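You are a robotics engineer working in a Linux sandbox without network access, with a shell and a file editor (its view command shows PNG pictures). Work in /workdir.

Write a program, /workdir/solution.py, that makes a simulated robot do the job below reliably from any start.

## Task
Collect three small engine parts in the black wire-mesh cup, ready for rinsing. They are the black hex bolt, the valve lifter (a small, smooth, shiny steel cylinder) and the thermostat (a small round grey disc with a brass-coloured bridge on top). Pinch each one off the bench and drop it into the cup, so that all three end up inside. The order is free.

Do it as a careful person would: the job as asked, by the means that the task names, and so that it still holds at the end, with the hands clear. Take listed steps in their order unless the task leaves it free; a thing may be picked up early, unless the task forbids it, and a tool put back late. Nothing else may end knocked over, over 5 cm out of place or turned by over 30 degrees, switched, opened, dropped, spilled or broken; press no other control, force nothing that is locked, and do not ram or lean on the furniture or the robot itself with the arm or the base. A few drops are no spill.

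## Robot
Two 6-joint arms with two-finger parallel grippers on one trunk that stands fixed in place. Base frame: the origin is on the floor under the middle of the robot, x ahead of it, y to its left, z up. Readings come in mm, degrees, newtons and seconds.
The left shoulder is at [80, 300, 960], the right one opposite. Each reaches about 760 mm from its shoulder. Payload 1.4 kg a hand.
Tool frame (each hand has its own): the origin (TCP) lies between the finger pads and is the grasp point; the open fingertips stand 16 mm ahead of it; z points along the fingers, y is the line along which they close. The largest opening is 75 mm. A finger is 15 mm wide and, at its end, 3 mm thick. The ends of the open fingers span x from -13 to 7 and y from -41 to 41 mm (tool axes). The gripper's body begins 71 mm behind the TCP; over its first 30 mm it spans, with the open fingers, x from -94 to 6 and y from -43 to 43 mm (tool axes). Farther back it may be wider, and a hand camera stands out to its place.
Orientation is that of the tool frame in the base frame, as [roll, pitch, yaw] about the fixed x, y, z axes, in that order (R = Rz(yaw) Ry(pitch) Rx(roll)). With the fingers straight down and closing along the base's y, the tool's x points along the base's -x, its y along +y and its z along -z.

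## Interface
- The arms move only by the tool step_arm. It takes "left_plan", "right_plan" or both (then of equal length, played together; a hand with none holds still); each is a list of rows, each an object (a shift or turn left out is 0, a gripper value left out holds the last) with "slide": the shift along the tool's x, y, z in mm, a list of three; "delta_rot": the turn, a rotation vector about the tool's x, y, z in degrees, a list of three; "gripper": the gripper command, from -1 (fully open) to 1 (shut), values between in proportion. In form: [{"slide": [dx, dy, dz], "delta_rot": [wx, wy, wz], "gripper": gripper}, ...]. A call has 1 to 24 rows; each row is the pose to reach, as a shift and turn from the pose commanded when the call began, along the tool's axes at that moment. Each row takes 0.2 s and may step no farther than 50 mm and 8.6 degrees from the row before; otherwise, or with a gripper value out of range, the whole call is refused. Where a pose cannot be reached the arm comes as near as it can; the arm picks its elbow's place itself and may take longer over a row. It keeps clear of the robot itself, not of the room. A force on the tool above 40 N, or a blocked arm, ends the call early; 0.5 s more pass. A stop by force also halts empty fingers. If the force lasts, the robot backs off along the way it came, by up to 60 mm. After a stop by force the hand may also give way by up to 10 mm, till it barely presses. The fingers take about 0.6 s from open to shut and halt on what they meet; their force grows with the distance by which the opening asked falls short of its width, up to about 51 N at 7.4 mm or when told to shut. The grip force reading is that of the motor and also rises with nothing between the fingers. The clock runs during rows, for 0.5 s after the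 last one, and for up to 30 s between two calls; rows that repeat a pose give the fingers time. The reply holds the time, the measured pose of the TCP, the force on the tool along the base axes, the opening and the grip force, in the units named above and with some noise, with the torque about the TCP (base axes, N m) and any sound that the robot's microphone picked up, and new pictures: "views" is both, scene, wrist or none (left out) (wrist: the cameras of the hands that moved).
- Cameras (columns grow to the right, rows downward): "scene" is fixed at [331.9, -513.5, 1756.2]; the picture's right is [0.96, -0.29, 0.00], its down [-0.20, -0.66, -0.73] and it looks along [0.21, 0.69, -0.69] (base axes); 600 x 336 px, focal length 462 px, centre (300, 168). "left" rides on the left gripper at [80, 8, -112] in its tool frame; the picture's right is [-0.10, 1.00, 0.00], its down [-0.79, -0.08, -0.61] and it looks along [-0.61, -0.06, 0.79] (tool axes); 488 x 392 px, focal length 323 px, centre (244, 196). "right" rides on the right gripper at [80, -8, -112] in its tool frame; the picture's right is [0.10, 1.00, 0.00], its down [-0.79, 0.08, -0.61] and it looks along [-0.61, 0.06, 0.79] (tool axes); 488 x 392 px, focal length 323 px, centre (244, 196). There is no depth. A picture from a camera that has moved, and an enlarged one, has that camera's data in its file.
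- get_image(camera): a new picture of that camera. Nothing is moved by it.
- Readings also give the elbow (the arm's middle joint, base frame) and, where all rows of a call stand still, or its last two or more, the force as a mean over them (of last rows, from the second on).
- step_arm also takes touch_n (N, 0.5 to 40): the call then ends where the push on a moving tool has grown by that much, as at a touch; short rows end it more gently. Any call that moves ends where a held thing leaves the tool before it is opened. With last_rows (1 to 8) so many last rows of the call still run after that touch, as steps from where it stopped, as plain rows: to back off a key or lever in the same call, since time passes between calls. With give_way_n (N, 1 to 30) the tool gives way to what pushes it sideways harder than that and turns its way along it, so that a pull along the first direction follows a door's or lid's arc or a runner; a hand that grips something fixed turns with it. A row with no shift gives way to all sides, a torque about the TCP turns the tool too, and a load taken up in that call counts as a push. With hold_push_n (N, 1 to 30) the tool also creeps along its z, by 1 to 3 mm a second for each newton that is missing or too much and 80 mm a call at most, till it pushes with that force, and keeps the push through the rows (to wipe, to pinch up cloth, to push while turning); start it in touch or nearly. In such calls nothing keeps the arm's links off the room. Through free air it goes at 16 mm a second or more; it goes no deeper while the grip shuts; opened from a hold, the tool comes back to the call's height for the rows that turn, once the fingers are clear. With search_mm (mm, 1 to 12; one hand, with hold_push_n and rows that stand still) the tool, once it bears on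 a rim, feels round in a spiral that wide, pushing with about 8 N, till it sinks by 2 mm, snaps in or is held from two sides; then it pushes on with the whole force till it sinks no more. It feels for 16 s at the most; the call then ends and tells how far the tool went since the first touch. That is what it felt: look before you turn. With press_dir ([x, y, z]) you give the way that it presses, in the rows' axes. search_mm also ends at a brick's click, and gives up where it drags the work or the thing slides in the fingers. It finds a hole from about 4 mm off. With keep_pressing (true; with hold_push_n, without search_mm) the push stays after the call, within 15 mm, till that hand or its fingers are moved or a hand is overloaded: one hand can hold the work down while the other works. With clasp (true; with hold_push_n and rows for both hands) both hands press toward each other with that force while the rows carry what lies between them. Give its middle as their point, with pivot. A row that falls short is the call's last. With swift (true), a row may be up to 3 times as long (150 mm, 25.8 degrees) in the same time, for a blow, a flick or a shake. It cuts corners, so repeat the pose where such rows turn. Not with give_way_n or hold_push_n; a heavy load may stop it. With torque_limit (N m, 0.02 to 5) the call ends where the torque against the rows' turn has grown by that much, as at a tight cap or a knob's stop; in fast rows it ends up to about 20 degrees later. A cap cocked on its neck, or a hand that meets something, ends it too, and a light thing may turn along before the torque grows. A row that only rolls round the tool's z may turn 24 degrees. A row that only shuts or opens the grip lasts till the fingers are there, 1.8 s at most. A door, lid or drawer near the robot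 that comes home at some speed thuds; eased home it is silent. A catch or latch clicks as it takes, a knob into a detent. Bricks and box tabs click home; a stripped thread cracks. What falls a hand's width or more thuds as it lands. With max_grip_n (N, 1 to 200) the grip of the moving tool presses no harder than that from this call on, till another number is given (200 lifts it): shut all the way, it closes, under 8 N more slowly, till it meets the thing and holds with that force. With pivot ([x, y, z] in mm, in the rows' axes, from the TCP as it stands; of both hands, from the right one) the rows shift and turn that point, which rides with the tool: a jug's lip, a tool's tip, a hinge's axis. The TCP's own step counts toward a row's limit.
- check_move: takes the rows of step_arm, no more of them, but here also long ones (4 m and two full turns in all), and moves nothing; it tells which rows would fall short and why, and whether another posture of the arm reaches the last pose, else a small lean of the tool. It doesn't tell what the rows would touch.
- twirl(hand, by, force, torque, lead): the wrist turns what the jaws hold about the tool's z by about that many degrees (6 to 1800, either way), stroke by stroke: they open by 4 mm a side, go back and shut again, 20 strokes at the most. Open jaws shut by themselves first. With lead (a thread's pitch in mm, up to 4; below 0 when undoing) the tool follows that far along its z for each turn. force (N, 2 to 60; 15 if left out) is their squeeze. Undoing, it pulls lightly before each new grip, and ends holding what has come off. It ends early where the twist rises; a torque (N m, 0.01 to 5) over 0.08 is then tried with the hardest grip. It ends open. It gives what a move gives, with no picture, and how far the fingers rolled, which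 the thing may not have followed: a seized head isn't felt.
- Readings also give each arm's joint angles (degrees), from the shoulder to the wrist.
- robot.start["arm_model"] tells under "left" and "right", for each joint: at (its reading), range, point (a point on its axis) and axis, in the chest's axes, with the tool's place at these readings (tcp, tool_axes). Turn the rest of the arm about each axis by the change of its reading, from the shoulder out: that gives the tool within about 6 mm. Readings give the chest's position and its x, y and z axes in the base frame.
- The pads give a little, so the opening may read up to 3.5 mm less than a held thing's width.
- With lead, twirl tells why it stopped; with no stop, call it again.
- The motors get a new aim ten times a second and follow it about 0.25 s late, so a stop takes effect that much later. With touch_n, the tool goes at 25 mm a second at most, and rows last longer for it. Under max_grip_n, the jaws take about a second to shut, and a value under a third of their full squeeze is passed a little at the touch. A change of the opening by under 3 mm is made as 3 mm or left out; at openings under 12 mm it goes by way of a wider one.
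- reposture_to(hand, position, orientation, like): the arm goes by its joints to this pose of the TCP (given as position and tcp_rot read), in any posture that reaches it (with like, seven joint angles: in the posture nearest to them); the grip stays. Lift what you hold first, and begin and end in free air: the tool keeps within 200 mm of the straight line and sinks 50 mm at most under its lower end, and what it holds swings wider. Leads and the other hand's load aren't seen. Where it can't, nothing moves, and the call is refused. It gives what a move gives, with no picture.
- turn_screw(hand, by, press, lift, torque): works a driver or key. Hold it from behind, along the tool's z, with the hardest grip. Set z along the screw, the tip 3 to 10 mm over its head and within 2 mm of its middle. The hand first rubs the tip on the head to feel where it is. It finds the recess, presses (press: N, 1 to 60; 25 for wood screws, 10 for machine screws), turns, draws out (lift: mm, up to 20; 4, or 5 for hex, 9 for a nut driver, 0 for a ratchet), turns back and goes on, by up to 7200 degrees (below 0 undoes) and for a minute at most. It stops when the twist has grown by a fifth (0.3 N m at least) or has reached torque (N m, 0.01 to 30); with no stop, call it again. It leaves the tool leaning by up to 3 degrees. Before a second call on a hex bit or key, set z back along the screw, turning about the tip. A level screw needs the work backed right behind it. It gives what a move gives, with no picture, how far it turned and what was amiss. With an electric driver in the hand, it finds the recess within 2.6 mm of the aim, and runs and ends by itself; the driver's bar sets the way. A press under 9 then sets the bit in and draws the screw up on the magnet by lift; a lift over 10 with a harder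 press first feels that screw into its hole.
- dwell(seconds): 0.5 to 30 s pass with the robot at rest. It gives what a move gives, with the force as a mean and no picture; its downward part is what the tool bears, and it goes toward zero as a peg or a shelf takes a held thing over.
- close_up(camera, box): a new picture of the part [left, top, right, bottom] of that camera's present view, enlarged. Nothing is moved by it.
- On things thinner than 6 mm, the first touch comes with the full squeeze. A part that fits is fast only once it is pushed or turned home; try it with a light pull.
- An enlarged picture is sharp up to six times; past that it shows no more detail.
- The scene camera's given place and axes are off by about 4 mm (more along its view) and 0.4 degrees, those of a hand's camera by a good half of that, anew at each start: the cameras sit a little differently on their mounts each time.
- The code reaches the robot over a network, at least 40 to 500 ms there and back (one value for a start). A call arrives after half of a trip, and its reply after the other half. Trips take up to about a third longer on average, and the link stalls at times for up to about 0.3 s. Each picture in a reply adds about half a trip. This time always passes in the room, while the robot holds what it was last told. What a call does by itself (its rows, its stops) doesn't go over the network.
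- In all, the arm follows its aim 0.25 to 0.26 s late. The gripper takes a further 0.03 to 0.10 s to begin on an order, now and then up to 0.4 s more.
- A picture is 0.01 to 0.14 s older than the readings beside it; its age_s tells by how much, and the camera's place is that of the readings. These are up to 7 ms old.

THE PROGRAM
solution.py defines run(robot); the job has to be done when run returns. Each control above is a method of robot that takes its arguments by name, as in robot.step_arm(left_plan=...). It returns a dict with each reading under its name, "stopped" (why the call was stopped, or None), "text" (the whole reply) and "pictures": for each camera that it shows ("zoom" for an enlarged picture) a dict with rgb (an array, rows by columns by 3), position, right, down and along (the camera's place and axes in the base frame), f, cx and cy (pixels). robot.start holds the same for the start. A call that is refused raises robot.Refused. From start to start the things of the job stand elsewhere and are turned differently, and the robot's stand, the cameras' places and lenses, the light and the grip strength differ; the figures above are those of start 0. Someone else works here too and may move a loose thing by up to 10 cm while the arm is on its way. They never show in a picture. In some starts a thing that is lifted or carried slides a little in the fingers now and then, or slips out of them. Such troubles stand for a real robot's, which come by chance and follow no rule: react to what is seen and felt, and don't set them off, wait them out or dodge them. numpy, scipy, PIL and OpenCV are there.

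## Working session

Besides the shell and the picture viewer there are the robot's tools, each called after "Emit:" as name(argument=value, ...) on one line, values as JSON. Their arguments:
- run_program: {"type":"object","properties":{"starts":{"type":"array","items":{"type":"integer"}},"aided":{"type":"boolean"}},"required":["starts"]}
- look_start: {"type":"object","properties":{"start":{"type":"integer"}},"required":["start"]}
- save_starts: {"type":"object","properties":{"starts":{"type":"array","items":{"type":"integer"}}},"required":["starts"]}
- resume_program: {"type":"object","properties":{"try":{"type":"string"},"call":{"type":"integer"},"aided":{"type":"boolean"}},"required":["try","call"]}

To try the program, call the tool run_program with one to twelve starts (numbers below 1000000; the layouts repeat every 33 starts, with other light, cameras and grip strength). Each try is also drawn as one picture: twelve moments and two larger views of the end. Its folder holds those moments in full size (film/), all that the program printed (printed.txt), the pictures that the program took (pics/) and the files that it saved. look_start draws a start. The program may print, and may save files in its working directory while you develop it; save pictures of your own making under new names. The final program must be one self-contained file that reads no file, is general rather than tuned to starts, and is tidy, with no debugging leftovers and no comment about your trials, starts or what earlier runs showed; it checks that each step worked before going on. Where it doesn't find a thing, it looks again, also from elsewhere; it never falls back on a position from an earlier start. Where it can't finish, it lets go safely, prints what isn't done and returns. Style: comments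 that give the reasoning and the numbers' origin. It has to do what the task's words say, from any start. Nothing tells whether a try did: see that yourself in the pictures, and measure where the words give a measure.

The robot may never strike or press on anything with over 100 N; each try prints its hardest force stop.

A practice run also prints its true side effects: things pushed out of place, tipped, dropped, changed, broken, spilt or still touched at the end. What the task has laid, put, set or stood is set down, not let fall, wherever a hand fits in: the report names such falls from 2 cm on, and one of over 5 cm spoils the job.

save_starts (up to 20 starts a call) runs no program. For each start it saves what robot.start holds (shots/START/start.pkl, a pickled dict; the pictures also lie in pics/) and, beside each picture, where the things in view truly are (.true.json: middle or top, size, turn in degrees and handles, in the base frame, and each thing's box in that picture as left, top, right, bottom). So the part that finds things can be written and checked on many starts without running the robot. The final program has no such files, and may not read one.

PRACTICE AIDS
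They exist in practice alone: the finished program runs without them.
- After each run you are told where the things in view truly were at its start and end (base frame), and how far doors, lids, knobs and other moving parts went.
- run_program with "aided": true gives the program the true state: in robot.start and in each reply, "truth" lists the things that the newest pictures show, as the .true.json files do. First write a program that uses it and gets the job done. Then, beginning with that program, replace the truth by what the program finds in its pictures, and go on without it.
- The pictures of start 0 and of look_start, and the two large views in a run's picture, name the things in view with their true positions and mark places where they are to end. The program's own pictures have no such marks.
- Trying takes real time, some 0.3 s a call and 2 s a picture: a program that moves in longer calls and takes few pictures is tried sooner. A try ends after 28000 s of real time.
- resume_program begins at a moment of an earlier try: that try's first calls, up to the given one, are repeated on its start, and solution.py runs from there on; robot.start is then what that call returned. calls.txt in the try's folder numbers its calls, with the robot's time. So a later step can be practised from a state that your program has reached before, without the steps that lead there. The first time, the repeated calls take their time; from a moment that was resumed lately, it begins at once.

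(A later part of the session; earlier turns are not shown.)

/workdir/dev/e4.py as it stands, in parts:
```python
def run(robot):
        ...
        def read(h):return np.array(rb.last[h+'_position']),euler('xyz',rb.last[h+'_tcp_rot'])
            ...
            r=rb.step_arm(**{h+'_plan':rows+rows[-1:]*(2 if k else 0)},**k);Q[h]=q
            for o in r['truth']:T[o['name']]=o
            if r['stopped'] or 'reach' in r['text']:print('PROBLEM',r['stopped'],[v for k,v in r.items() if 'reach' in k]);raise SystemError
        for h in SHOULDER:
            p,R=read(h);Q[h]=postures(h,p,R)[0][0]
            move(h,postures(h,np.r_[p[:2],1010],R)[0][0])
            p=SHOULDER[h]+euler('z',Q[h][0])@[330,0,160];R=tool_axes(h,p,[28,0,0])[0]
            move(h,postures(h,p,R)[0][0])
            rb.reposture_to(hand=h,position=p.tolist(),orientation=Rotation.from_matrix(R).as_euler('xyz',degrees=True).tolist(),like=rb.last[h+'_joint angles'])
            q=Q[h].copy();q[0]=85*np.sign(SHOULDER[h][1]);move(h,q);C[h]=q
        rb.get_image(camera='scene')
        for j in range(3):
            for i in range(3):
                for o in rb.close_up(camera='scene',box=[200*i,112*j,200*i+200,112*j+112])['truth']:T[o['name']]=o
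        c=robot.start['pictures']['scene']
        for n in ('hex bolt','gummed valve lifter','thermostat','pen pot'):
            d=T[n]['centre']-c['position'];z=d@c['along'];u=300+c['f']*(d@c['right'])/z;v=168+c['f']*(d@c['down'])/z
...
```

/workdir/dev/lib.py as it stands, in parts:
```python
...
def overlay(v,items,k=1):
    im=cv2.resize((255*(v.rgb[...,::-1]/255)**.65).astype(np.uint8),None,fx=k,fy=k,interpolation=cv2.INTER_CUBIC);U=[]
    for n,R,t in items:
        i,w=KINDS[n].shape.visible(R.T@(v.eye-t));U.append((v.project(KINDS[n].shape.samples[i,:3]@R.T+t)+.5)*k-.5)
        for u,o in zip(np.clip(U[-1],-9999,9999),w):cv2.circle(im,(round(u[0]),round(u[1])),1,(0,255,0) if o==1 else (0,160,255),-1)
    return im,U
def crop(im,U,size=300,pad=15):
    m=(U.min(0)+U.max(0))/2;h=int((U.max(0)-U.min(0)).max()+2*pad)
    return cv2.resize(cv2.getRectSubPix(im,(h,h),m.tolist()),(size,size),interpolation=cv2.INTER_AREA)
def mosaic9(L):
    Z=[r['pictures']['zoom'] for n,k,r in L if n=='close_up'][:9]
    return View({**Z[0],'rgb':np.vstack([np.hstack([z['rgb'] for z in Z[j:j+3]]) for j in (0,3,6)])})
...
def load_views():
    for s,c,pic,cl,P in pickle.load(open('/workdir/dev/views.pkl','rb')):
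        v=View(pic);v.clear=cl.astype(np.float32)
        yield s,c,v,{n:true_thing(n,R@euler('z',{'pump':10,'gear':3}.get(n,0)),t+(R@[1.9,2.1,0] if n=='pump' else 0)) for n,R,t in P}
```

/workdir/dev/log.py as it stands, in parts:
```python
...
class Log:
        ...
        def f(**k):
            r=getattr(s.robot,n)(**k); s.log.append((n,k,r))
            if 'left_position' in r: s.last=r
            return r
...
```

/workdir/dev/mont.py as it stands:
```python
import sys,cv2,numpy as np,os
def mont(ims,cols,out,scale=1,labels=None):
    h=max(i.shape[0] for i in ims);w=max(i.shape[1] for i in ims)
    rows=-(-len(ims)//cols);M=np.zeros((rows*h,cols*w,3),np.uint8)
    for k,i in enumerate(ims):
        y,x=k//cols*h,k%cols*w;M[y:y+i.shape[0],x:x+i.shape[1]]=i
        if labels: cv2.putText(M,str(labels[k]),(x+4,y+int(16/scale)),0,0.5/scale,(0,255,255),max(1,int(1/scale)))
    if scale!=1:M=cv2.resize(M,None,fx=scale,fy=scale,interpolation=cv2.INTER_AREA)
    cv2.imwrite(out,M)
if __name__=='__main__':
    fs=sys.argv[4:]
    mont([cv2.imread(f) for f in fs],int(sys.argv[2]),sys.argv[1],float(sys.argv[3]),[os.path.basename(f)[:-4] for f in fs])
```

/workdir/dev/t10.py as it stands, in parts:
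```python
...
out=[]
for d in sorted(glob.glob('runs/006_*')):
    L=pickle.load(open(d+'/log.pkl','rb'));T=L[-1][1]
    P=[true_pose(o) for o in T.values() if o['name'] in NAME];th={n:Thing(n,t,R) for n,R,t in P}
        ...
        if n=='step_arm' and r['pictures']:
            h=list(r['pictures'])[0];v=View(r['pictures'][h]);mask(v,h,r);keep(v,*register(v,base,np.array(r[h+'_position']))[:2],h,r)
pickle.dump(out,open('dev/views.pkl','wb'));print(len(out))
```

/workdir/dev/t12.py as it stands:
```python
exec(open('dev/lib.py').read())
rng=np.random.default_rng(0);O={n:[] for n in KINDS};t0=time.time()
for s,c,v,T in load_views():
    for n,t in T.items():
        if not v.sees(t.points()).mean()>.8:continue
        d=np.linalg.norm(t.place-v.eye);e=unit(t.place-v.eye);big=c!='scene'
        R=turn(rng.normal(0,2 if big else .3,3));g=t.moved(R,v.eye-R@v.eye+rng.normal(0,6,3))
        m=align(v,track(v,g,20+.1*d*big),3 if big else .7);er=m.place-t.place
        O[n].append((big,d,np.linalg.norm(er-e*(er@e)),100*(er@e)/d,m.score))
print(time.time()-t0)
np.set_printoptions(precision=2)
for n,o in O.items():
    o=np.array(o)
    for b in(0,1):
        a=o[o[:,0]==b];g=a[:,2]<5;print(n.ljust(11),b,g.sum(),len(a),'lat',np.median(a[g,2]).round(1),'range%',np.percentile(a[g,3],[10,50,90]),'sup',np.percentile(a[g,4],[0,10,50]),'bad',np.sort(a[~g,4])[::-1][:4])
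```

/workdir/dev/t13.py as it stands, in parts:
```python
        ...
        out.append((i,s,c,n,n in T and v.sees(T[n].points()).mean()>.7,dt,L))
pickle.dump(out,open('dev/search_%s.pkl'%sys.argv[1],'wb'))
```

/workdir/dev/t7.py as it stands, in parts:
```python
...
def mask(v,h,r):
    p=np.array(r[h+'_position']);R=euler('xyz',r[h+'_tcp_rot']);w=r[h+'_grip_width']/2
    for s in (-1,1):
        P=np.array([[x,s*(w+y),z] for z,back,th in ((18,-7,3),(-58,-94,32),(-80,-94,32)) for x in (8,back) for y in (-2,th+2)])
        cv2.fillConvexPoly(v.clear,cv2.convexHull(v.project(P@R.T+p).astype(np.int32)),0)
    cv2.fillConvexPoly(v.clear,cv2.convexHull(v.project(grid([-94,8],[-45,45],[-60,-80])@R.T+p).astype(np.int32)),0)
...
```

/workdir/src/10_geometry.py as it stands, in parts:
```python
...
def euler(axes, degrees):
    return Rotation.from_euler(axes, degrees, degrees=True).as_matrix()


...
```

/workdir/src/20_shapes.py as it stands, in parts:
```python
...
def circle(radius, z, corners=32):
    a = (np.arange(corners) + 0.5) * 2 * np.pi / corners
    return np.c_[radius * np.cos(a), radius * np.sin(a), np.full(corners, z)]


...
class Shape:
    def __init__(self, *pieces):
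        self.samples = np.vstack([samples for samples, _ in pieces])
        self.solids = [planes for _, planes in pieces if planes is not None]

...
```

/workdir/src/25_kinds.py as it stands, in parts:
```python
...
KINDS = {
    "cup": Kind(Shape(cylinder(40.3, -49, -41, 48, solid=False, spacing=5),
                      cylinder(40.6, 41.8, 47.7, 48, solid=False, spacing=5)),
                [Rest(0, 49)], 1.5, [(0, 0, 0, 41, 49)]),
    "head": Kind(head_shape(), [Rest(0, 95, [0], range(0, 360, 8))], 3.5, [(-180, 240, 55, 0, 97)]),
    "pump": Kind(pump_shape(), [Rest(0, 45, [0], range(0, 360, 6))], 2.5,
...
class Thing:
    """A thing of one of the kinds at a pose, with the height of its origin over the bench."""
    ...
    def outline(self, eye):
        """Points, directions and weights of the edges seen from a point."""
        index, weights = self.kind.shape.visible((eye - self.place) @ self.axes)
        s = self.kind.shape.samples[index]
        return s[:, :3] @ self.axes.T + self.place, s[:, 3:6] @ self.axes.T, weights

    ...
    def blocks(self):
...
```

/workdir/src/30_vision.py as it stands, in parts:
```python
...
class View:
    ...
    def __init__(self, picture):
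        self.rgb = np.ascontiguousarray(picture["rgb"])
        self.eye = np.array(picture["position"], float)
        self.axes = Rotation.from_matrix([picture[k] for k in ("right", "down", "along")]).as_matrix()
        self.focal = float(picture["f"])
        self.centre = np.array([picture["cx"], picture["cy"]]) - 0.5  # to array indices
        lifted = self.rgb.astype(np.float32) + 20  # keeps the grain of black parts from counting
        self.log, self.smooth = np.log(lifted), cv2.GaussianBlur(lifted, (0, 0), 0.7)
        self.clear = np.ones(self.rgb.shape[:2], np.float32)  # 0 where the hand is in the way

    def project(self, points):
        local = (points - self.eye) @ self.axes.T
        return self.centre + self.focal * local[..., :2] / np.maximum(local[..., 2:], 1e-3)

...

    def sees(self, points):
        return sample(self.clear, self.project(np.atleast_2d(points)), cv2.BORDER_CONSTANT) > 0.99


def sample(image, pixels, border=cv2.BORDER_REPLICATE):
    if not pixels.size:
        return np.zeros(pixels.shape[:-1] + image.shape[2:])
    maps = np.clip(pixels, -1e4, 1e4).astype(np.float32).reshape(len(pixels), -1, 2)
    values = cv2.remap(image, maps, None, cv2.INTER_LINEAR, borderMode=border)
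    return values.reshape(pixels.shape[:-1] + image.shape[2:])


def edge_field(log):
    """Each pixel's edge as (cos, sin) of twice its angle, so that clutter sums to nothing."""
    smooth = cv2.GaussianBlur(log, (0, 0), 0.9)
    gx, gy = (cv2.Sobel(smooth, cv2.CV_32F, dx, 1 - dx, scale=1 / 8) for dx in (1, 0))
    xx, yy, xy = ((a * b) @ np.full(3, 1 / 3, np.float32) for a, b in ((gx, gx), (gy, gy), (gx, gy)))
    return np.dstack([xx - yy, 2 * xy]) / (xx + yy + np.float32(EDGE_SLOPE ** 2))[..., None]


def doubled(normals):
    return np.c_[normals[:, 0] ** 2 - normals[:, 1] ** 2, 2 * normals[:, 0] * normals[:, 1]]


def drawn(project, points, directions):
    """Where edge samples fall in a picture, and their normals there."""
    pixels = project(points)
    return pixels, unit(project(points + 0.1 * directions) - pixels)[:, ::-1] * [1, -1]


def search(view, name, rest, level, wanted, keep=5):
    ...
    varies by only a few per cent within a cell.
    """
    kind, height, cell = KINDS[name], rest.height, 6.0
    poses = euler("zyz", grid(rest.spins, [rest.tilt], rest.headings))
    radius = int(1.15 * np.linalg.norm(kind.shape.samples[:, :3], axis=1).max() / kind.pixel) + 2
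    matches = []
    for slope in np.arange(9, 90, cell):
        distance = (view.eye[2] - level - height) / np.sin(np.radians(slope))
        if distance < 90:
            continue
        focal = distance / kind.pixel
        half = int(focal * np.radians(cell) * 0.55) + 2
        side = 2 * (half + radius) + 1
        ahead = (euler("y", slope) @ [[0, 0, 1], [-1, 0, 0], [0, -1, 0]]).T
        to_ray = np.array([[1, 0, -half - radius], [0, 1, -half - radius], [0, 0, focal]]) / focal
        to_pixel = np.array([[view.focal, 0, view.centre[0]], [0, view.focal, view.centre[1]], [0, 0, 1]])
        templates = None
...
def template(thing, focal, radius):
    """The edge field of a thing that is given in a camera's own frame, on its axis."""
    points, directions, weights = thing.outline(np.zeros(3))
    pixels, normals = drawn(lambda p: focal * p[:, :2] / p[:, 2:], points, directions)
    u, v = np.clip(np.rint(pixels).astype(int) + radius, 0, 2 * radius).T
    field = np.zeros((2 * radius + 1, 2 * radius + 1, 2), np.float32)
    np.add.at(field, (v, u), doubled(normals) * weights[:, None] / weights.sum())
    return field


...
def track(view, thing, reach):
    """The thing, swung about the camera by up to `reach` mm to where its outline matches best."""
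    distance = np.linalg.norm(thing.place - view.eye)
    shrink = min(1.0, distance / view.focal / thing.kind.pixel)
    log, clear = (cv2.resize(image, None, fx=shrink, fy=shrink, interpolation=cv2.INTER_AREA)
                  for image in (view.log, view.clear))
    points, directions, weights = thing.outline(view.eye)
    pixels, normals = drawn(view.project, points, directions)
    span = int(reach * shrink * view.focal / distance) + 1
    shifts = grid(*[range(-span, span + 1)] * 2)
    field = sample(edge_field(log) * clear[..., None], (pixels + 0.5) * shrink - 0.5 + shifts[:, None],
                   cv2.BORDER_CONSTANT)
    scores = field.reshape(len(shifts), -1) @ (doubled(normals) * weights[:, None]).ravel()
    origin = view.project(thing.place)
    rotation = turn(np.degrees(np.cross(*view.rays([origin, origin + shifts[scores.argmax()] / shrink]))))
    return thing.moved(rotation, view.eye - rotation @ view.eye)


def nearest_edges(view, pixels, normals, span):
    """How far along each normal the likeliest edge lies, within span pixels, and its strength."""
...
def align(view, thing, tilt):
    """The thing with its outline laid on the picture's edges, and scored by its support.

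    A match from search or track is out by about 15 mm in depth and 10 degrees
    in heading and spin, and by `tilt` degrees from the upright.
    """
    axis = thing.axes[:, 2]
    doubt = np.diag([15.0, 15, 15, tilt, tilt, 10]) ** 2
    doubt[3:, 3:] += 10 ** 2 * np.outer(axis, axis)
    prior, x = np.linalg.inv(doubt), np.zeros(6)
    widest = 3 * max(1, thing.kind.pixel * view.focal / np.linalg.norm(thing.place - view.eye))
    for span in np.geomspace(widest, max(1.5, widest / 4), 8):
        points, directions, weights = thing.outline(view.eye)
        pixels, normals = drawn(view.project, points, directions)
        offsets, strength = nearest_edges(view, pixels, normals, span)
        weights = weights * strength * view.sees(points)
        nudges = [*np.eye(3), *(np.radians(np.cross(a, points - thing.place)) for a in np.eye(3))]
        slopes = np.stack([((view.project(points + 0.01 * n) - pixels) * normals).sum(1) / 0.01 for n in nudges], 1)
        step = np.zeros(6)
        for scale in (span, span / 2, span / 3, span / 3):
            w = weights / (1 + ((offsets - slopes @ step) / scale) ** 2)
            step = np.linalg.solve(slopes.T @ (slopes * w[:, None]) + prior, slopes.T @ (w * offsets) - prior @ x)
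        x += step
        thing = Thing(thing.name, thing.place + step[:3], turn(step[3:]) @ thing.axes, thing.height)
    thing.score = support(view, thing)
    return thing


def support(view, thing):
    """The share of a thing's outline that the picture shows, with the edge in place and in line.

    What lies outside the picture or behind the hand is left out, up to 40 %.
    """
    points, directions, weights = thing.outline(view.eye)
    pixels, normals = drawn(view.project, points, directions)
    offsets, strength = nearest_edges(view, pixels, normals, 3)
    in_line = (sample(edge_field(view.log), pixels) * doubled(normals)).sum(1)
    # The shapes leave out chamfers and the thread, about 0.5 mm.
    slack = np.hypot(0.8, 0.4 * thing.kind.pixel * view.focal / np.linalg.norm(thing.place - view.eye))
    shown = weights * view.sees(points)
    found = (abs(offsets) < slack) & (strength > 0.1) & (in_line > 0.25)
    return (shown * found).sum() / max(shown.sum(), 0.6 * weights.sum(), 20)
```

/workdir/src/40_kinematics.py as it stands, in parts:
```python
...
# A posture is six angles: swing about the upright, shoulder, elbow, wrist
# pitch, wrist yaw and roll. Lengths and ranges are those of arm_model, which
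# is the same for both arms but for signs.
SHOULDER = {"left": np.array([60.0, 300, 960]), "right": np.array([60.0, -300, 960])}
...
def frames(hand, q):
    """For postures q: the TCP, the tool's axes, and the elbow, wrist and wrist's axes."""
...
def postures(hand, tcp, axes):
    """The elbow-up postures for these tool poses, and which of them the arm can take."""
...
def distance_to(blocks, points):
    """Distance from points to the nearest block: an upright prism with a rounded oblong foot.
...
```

View /workdir/dev/a.png

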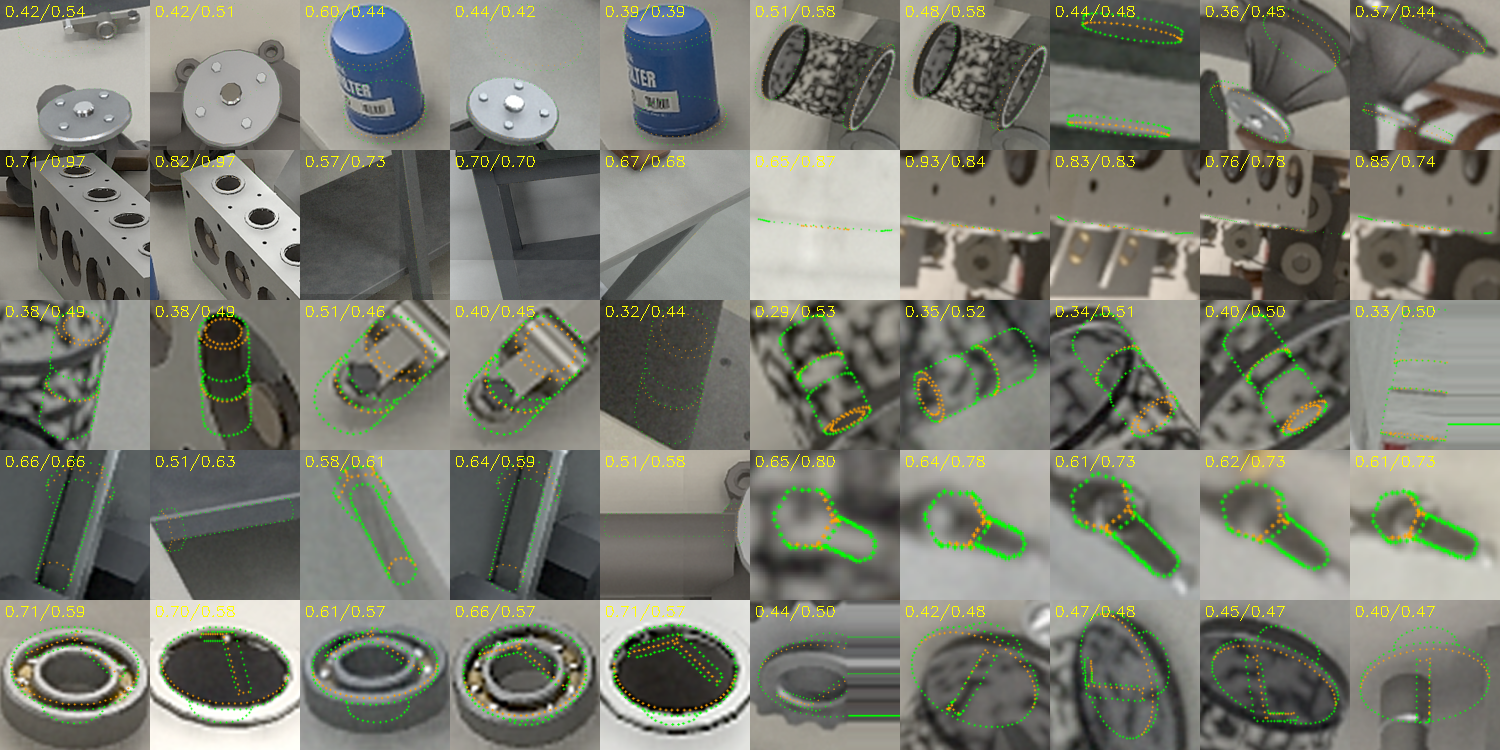

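```bash
cd /workdir && python3 - <<'E'
p='/workdir/src/20_shapes.py';s=open(p).read()
s=s.replace('''        self.solids =''','''        self.piece = np.repeat(np.arange(len(pieces)), [len(samples) for samples, _ in pieces])
        self.solids =''');open(p,'w').write(s)
p='/workdir/src/25_kinds.py';s=open(p).read()
s=s.replace('"""Points, directions and weights of the edges seen from a point."""','"""Points, directions, weights and piece numbers of the edges seen from a point."""').replace("s[:, 3:6] @ self.axes.T, weights","s[:, 3:6] @ self.axes.T, weights, self.kind.shape.piece[index]");open(p,'w').write(s)
p='/workdir/src/30_vision.py';s=open(p).read()
s=s.replace("points, directions, weights = thing.outline","points, directions, weights, _ = thing.outline")
s=s[:s.index('def support(')]+'''def support(view, thing):
    """How well the picture bears a thing out, from 0 to 1: the share of its edges in place and in line.

    Look-alikes match in one piece only (a stud has no head, a bearing no
    bridge), so the weakest piece makes up a third of the figure. What lies
    outside the picture or behind the hand is left out, up to 40 %.
    """
    points, directions, weights, pieces = thing.outline(view.eye)
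    pixels, normals = drawn(view.project, points, directions)
    offsets, strength = nearest_edges(view, pixels, normals, 3)
    in_line = (sample(view.edges, pixels) * doubled(normals)).sum(1)
    # The shapes leave out chamfers and the thread, about 0.5 mm.
    slack = np.hypot(0.8, 0.4 * thing.kind.pixel * view.scale(thing.place))
    shown = weights * view.sees(points)
    found = shown * ((abs(offsets) < slack) & (strength > 0.1) & (in_line > 0.25))
    whole = found.sum() / max(shown.sum(), 0.6 * weights.sum(), 20)
    # A piece of which only a few samples show is taken to be like the whole.
    by_piece = (np.bincount(pieces, found) + 3 * whole) / (np.bincount(pieces, shown) + 3)
    return (2 * whole + by_piece.min(initial=whole)) / 3


'''
s=s.replace('''        self.clear = np.ones''','''        self.edges = edge_field(self.log)
        self.clear = np.ones''').replace('''    def sees(''','''    def scale(self, point):
        """Pixels to a mm at a point."""
        return self.focal / np.linalg.norm(point - self.eye)

    def sees(''')
s=s.replace("thing.kind.pixel * view.focal / np.linalg.norm(thing.place - view.eye))","thing.kind.pixel * view.scale(thing.place))")
s=s.replace('''    distance = np.linalg.norm(thing.place - view.eye)
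    shrink = min(1.0, distance / view.focal / thing.kind.pixel)
''','''    shrink = min(1.0, 1 / (thing.kind.pixel * view.scale(thing.place)))
''').replace("reach * shrink * view.focal / distance","reach * shrink * view.scale(thing.place)")
s=s.replace("if distance < 90:","if distance < 60 + 1.5 * radius * kind.pixel:")
open(p,'w').write(s)
E
cat > dev/t15.py <<'E'
exec(open('dev/lib.py').read())
V=list(load_views());ims=[];lab=[]
for n in KINDS:
  for k in 'sh':
    O=pickle.load(open('dev/search_%s.pkl'%k,'rb'));T=[];F=[]
    for x in O:
        if x[3]!=n:continue
        v=V[x[0]][2];B=[b for m,t in V[x[0]][3].items() if list(KINDS).index(m)<list(KINDS).index(n) for b in t.blocks()];tt=[]
        for c in x[6]:
            t=Thing(n,c[3],c[4],0);s=support(v,t);d=np.linalg.norm(c[5]-v.eye);e=np.linalg.norm(c[3]-v.eye)/d-1
            if c[0]:tt.append((s,e,c,x[0]))
            elif distance_to(B,np.linspace(t.place,v.eye,100)).min()>0 and d>(260 if n=='head' else 0) and not(n in V[x[0]][3] and np.linalg.norm(V[x[0]][3][n].place-c[3])<60):F.append((s,e,c,x[0]))
        if tt and x[4]:T.append(max(tt,key=lambda a:a[0]))
    T.sort(key=lambda a:a[0]);F.sort(key=lambda a:-a[0]);f=lambda L:' '.join('%.2f(%+.0f)'%(a[0],100*a[1]) for a in L[:5])
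    print(k,n.ljust(10),len(T),'T',f(T),' F',f(F))
E
python3 dev/t15.py; python3 dev/t12.py
```

```text
s cup        8 T 0.61(+3) 0.73(+1) 0.73(+2) 0.79(-1) 0.79(+1)  F 0.43(+0) 0.42(+0) 0.37(+7) 0.37(+3) 0.36(-1)
h cup        16 T 0.34(+1) 0.43(-1) 0.62(+2) 0.64(+1) 0.67(+0)  F 0.46(+0) 0.43(+1) 0.42(+0) 0.42(-1) 0.40(+1)
s head       5 T 0.70(-0) 0.74(+1) 0.82(-0) 0.82(-1) 0.86(-1)  F 0.95(-1) 0.94(+0) 0.68(-0) 0.67(+1) 0.64(-0)
h head       2 T 0.57(-3) 0.73(-2)  F 0.78(-0) 0.78(-1) 0.78(-0) 0.65(+1) 0.65(+0)
s pump       7 T 0.49(-0) 0.52(+2) 0.56(+0) 0.56(-0) 0.59(-1)  F 0.31(+1) 0.31(+1) 0.29(+0) 0.28(+2) 0.27(+0)
h pump       8 T 0.26(-3) 0.30(-2) 0.38(-3) 0.48(-0) 0.54(-5)  F 0.41(-2) 0.37(-0) 0.37(+3) 0.33(-0) 0.29(-2)
s gear       7 T 0.26(+2) 0.62(-1) 0.67(-1) 0.68(-1) 0.69(+0)  F 0.28(-4) 0.27(+0) 0.26(+1) 0.26(+1) 0.26(-0)
h gear       7 T 0.33(-0) 0.40(+0) 0.55(-1) 0.58(+0) 0.61(-1)  F 0.34(+0) 0.30(-2) 0.29(+0) 0.27(-3) 0.26(-0)
s lifter     8 T 0.53(+1) 0.56(-0) 0.56(+0) 0.59(-0) 0.60(-0)  F 0.41(-1) 0.39(+1) 0.39(+1) 0.36(-1) 0.35(-0)
h lifter     16 T 0.38(+0) 0.41(+1) 0.50(+2) 0.55(+2) 0.55(+1)  F 0.43(-2) 0.41(-3) 0.40(-1) 0.39(-1) 0.39(+0)
s bolt       8 T 0.82(+0) 0.83(-0) 0.83(+1) 0.85(+1) 0.88(+0)  F 0.55(-2) 0.53(+1) 0.51(-0) 0.49(+1) 0.45(-0)
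h bolt       17 T 0.48(+0) 0.59(+1) 0.67(+1) 0.75(+1) 0.75(+1)  F 0.72(+0) 0.66(-1) 0.66(-0) 0.64(+1) 0.63(-2)
s thermostat 8 T 0.67(+1) 0.73(+1) 0.74(-0) 0.74(-0) 0.78(+0)  F 0.51(+0) 0.50(+0) 0.46(-0) 0.44(+1) 0.42(+1)
h thermostat 13 T 0.39(-2) 0.50(+1) 0.57(+0) 0.58(-1) 0.58(-0)  F 0.41(-9) 0.38(-4) 0.37(-3) 0.36(-8) 0.34(+2)
25.006245136260986
cup         0 8 8 lat 0.5 range% [-0.47  0.43  1.1 ] sup [0.59 0.69 0.78] bad []
cup         1 83 83 lat 0.4 range% [-0.15  0.49  1.03] sup [0.56 0.71 0.8 ] bad []
head        0 5 5 lat 0.3 range% [-0.43 -0.28 -0.18] sup [0.69 0.71 0.82] bad []
head        1 23 23 lat 0.3 range% [-0.32 -0.08  0.18] sup [0.67 0.74 0.83] bad []
pump        0 6 6 lat 0.6 range% [-0.23  0.09  0.18] sup [0.56 0.56 0.61] bad []
pump        1 43 45 lat 0.8 range% [-1.31 -0.12  0.54] sup [0.44 0.49 0.55] bad [0.4  0.32]
gear        0 6 6 lat 0.4 range% [-1.07 -0.91 -0.64] sup [0.63 0.65 0.69] bad []
gear        1 46 46 lat 0.8 range% [-1.27 -0.68 -0.24] sup [0.41 0.5  0.62] bad []
lifter      0 8 8 lat 0.3 range% [-0.53 -0.33  0.07] sup [0.49 0.52 0.56] bad []
lifter      1 84 86 lat 0.3 range% [-0.49  0.4   1.5 ] sup [0.38 0.47 0.6 ] bad [0.26 0.23]
bolt        0 8 8 lat 0.6 range% [-0.34 -0.08  0.8 ] sup [0.81 0.82 0.87] bad []
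bolt        1 104 104 lat 0.6 range% [-0.31  0.79  2.16] sup [0.35 0.75 0.82] bad []
thermostat  0 8 8 lat 0.4 range% [-0.57  0.28  1.17] sup [0.64 0.7  0.76] bad []
thermostat  1 68 69 lat 0.4 range% [-1.28 -0.09  1.09] sup [0.44 0.53 0.65] bad [0.25]
```

```bash
cd /workdir && cat > dev/t16.py <<'E'
exec(open('dev/lib.py').read())
V=list(load_views());ims=[];lab=[]
def add(v,m):
    im,U=overlay(v,[],2);U=(v.project(m.outline(v.eye)[0])+.5)*2-.5
    for u in U.clip(-999,9999):cv2.circle(im,(int(u[0]),int(u[1])),2,(0,255,0),-1)
    ims.append(crop(im,U,300));lab.append('%.2f'%support(v,m))
T=[(align(v,track(v,T['head'],5),.5),v,c) for s,c,v,T in V if 'head' in T and v.sees(T['head'].points()).mean()>.6]
for m,v,c in [t for t in T if t[2]=='scene'][:6]+sorted([t for t in T if t[2]!='scene'],key=lambda t:t[0].score)[:4]:add(v,m)
O=pickle.load(open('dev/search_h.pkl','rb'))
F=[(support(V[x[0]][2],t),V[x[0]][2],t) for x in O if x[3]=='head' for c in x[6] if not c[0] and np.linalg.norm(c[5]-V[x[0]][2].eye)>260 for t in [Thing('head',c[3],c[4],0)]]
for s,v,t in sorted(F,key=lambda a:-a[0])[:5]:add(v,t)
mont(ims,5,'dev/a.png',1,lab)
E
python3 dev/t16.py
```

```text
(no output)
```

View /workdir/dev/a.png

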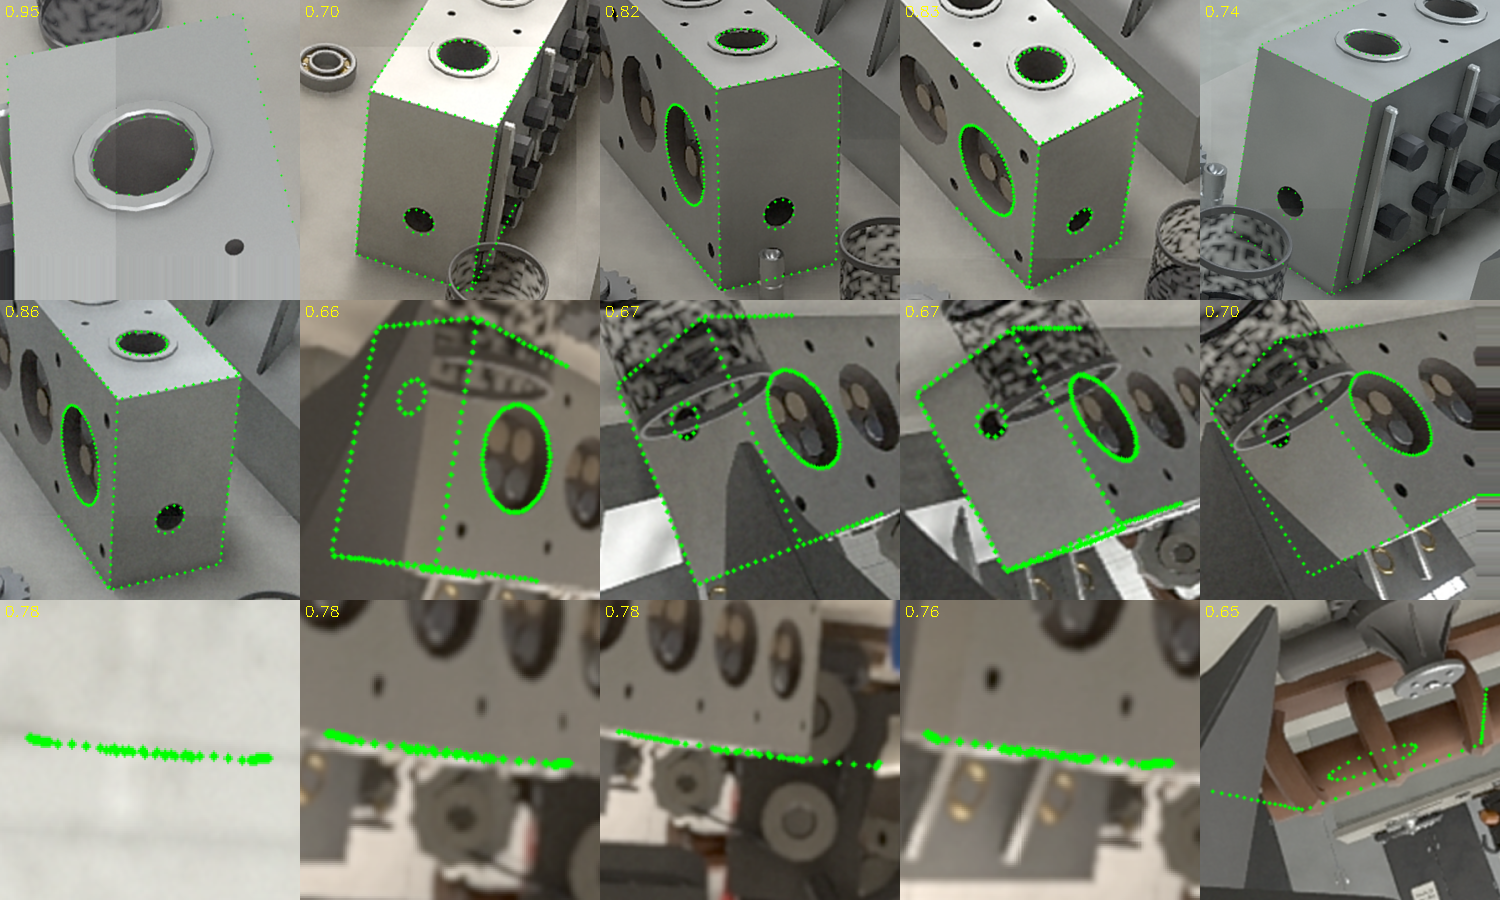

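```bash
cd /workdir && python3 - <<'E'
exec(open('dev/lib.py').read())
np.set_printoptions(precision=2)
for h in SHOULDER:
    A=[];B=[];P=[]
    for d in sorted(glob.glob('runs/006_*'))[:4]:
        for n,k,r in pickle.load(open(d+'/log.pkl','rb')):
            if h+'_position' in r:
                A.append(np.delete(r[h+'_joint angles'],2));B.append(postures(h,np.array(r[h+'_position']),euler('xyz',r[h+'_tcp_rot']))[0][0]);P.append(r[h+'_position'])
    A=np.array(A);B=np.array(B);F=np.array([np.polyfit(A[:,i],B[:,i],1) for i in range(6)]).T;print(h,F)
    e=frames(h,A*F[0].round()+(F[1]/90).round()*90)[0]-P;print(e.mean(0),e.std(0))
L=pickle.load(open('runs/005_start0/log.pkl','rb'))
seen=set()
for d in ['003','004','005']:
  for n,k,r in pickle.load(open('runs/%s_start0/log.pkl'%d,'rb')):
    for key in r:
        if key not in seen and not key.startswith(('left_','right_')) and key not in('truth','pictures','text','arm_model'):seen.add(key);print(repr(key),str(r[key])[:200])
    if r.get('stopped'):print('STOP',r['stopped'][:300])
import json;print(json.load(open('shots/1/pics/000_scene.true.json')).__class__, open('shots/1/pics/000_scene.true.json').read()[:200])
E
```

```text
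left [[ -1.     1.     1.     1.     1.    -1.  ]
 [ -0.01  -0.01   0.12   0.04 -90.01  -0.03]]
[ 0.05  0.   -0.  ] [0.19 0.17 0.2 ]
right [[ 1.    1.    1.    1.   -1.    1.  ]
 [ 0.    0.02 -0.17 -0.06 90.04 -0.01]]
[-0.01 -0.02 -0.01] [0.24 0.19 0.24]
'stopped' None
't' 0.0
'chest position' [-0.1, 0.0, 959.9]
'chest axes' [[1.0, 0.0, 0.0], [0.0, 1.0, 0.0], [0.0, 0.0, 1.0]]
'6.00 times; it has an f, cx and cy of its own' 
'2.80 times; it has an f, cx and cy of its own' 
'left hand would fall short' row 2 (row 2: joint 4 at its end (1 is at the shoulder); short by 471.0 mm and 0.0 degrees; no clear posture reaches the last pose from here)
"left joints allow a turn about the tool's z of" [120.0, -120.0]
'2.73 times; it has an f, cx and cy of its own' 
'3.75 times; it has an f, cx and cy of its own' 
'2.00 times; it has an f, cx and cy of its own' 
'3.73 times; it has an f, cx and cy of its own' 
'2.99 times; it has an f, cx and cy of its own' 
'2.50 times; it has an f, cx and cy of its own' 
'3.00 times; it has an f, cx and cy of its own' 
'taken' 
'stopped in row 3 (left hand)' the force on the tool changed by as much as was asked; the commanded pose now lies on the row's line, as far along as the tool got
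STOP stopped in row 3 (left hand): the force on the tool changed by as much as was asked; the commanded pose now lies on the row's line, as far along as the tool got
'2.20 times; it has an f, cx and cy of its own' 
'left hand out of reach, approached as far as the arm can' row 1 (row 1: the arm is stretched; short by 0.0 mm and 3.0 degrees)
'heard' thud
'stops so far' 1, the hardest at 40 N
STOP stopped in row 3 (left hand): the force on the tool passed its limit at 40 N (the readings are from after the stop); the commanded pose is now the measured one
"right joints allow a turn about the tool's z of" [120.0, -120.0]
'every row is in reach' 
'right hand would fall short' row 1 (row 1: the arm is stretched; short by 4.0 mm and 0.0 degrees; no clear posture reaches the last pose from here; it does with the tool turned by [0.0, -30.0, 0.0] degrees about the base axes)
<class 'dict'> {"time_s": 0.0, "things": [{"name": "hex bolt", "centre": [594.0, -35.0, 910.0], "size": [69.0, 22.0, 20.0], "yaw": -39.0, "tilt": 0, "foot_top_z": [900.0, 920.0], "box": [213, 249, 250, 265]}, {"name
```

```bash
cd /workdir && ls src && cat src/30_vision.py | head -60 && grep -n "Rest(0, 95" src/25_kinds.py
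```

```text
10_geometry.py
20_shapes.py
25_kinds.py
30_vision.py
40_kinematics.py
# -------------------------------------------------------------------- vision

# Pictures are compared in log brightness, where an edge is as strong in shade
# as in light. Grain gives slopes of about 0.004 a pixel; from three times
# that an edge counts, and a stronger one counts little more.
EDGE_SLOPE = 0.012


class View:
    """A picture with its camera. The rows of `axes` are the picture's right, down and along."""

    def __init__(self, picture):
        self.rgb = np.ascontiguousarray(picture["rgb"])
        self.eye = np.array(picture["position"], float)
        self.axes = Rotation.from_matrix([picture[k] for k in ("right", "down", "along")]).as_matrix()
        self.focal = float(picture["f"])
        self.centre = np.array([picture["cx"], picture["cy"]]) - 0.5  # to array indices
        lifted = self.rgb.astype(np.float32) + 20  # keeps the grain of black parts from counting
        self.log, self.smooth = np.log(lifted), cv2.GaussianBlur(lifted, (0, 0), 0.7)
        self.edges = edge_field(self.log)
        self.clear = np.ones(self.rgb.shape[:2], np.float32)  # 0 where the hand is in the way

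    def project(self, points):
        local = (points - self.eye) @ self.axes.T
        return self.centre + self.focal * local[..., :2] / np.maximum(local[..., 2:], 1e-3)

    def rays(self, pixels):
        flat = (np.atleast_2d(pixels) - self.centre) / self.focal
        return unit(np.c_[flat, np.ones(len(flat))] @ self.axes)

    def scale(self, point):
        """Pixels to a mm at a point."""
        return self.focal / np.linalg.norm(point - self.eye)

    def sees(self, points):
        return sample(self.clear, self.project(np.atleast_2d(points)), cv2.BORDER_CONSTANT) > 0.99


def sample(image, pixels, border=cv2.BORDER_REPLICATE):
    if not pixels.size:
        return np.zeros(pixels.shape[:-1] + image.shape[2:])
    maps = np.clip(pixels, -1e4, 1e4).astype(np.float32).reshape(len(pixels), -1, 2)
    values = cv2.remap(image, maps, None, cv2.INTER_LINEAR, borderMode=border)
    return values.reshape(pixels.shape[:-1] + image.shape[2:])


def edge_field(log):
    """Each pixel's edge as (cos, sin) of twice its angle, so that clutter sums to nothing."""
    smooth = cv2.GaussianBlur(log, (0, 0), 0.9)
    gx, gy = (cv2.Sobel(smooth, cv2.CV_32F, dx, 1 - dx, scale=1 / 8) for dx in (1, 0))
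    xx, yy, xy = ((a * b) @ np.full(3, 1 / 3, np.float32) for a, b in ((gx, gx), (gy, gy), (gx, gy)))
    return np.dstack([xx - yy, 2 * xy]) / (xx + yy + np.float32(EDGE_SLOPE ** 2))[..., None]


def doubled(normals):
    return np.c_[normals[:, 0] ** 2 - normals[:, 1] ** 2, 2 * normals[:, 0] * normals[:, 1]]


def drawn(project, points, directions):
    """Where edge samples fall in a picture, and their normals there."""
45:    "head": Kind(head_shape(), [Rest(0, 95, [0], range(0, 360, 8))], 3.5, [(-180, 240, 55, 0, 97)]),
```

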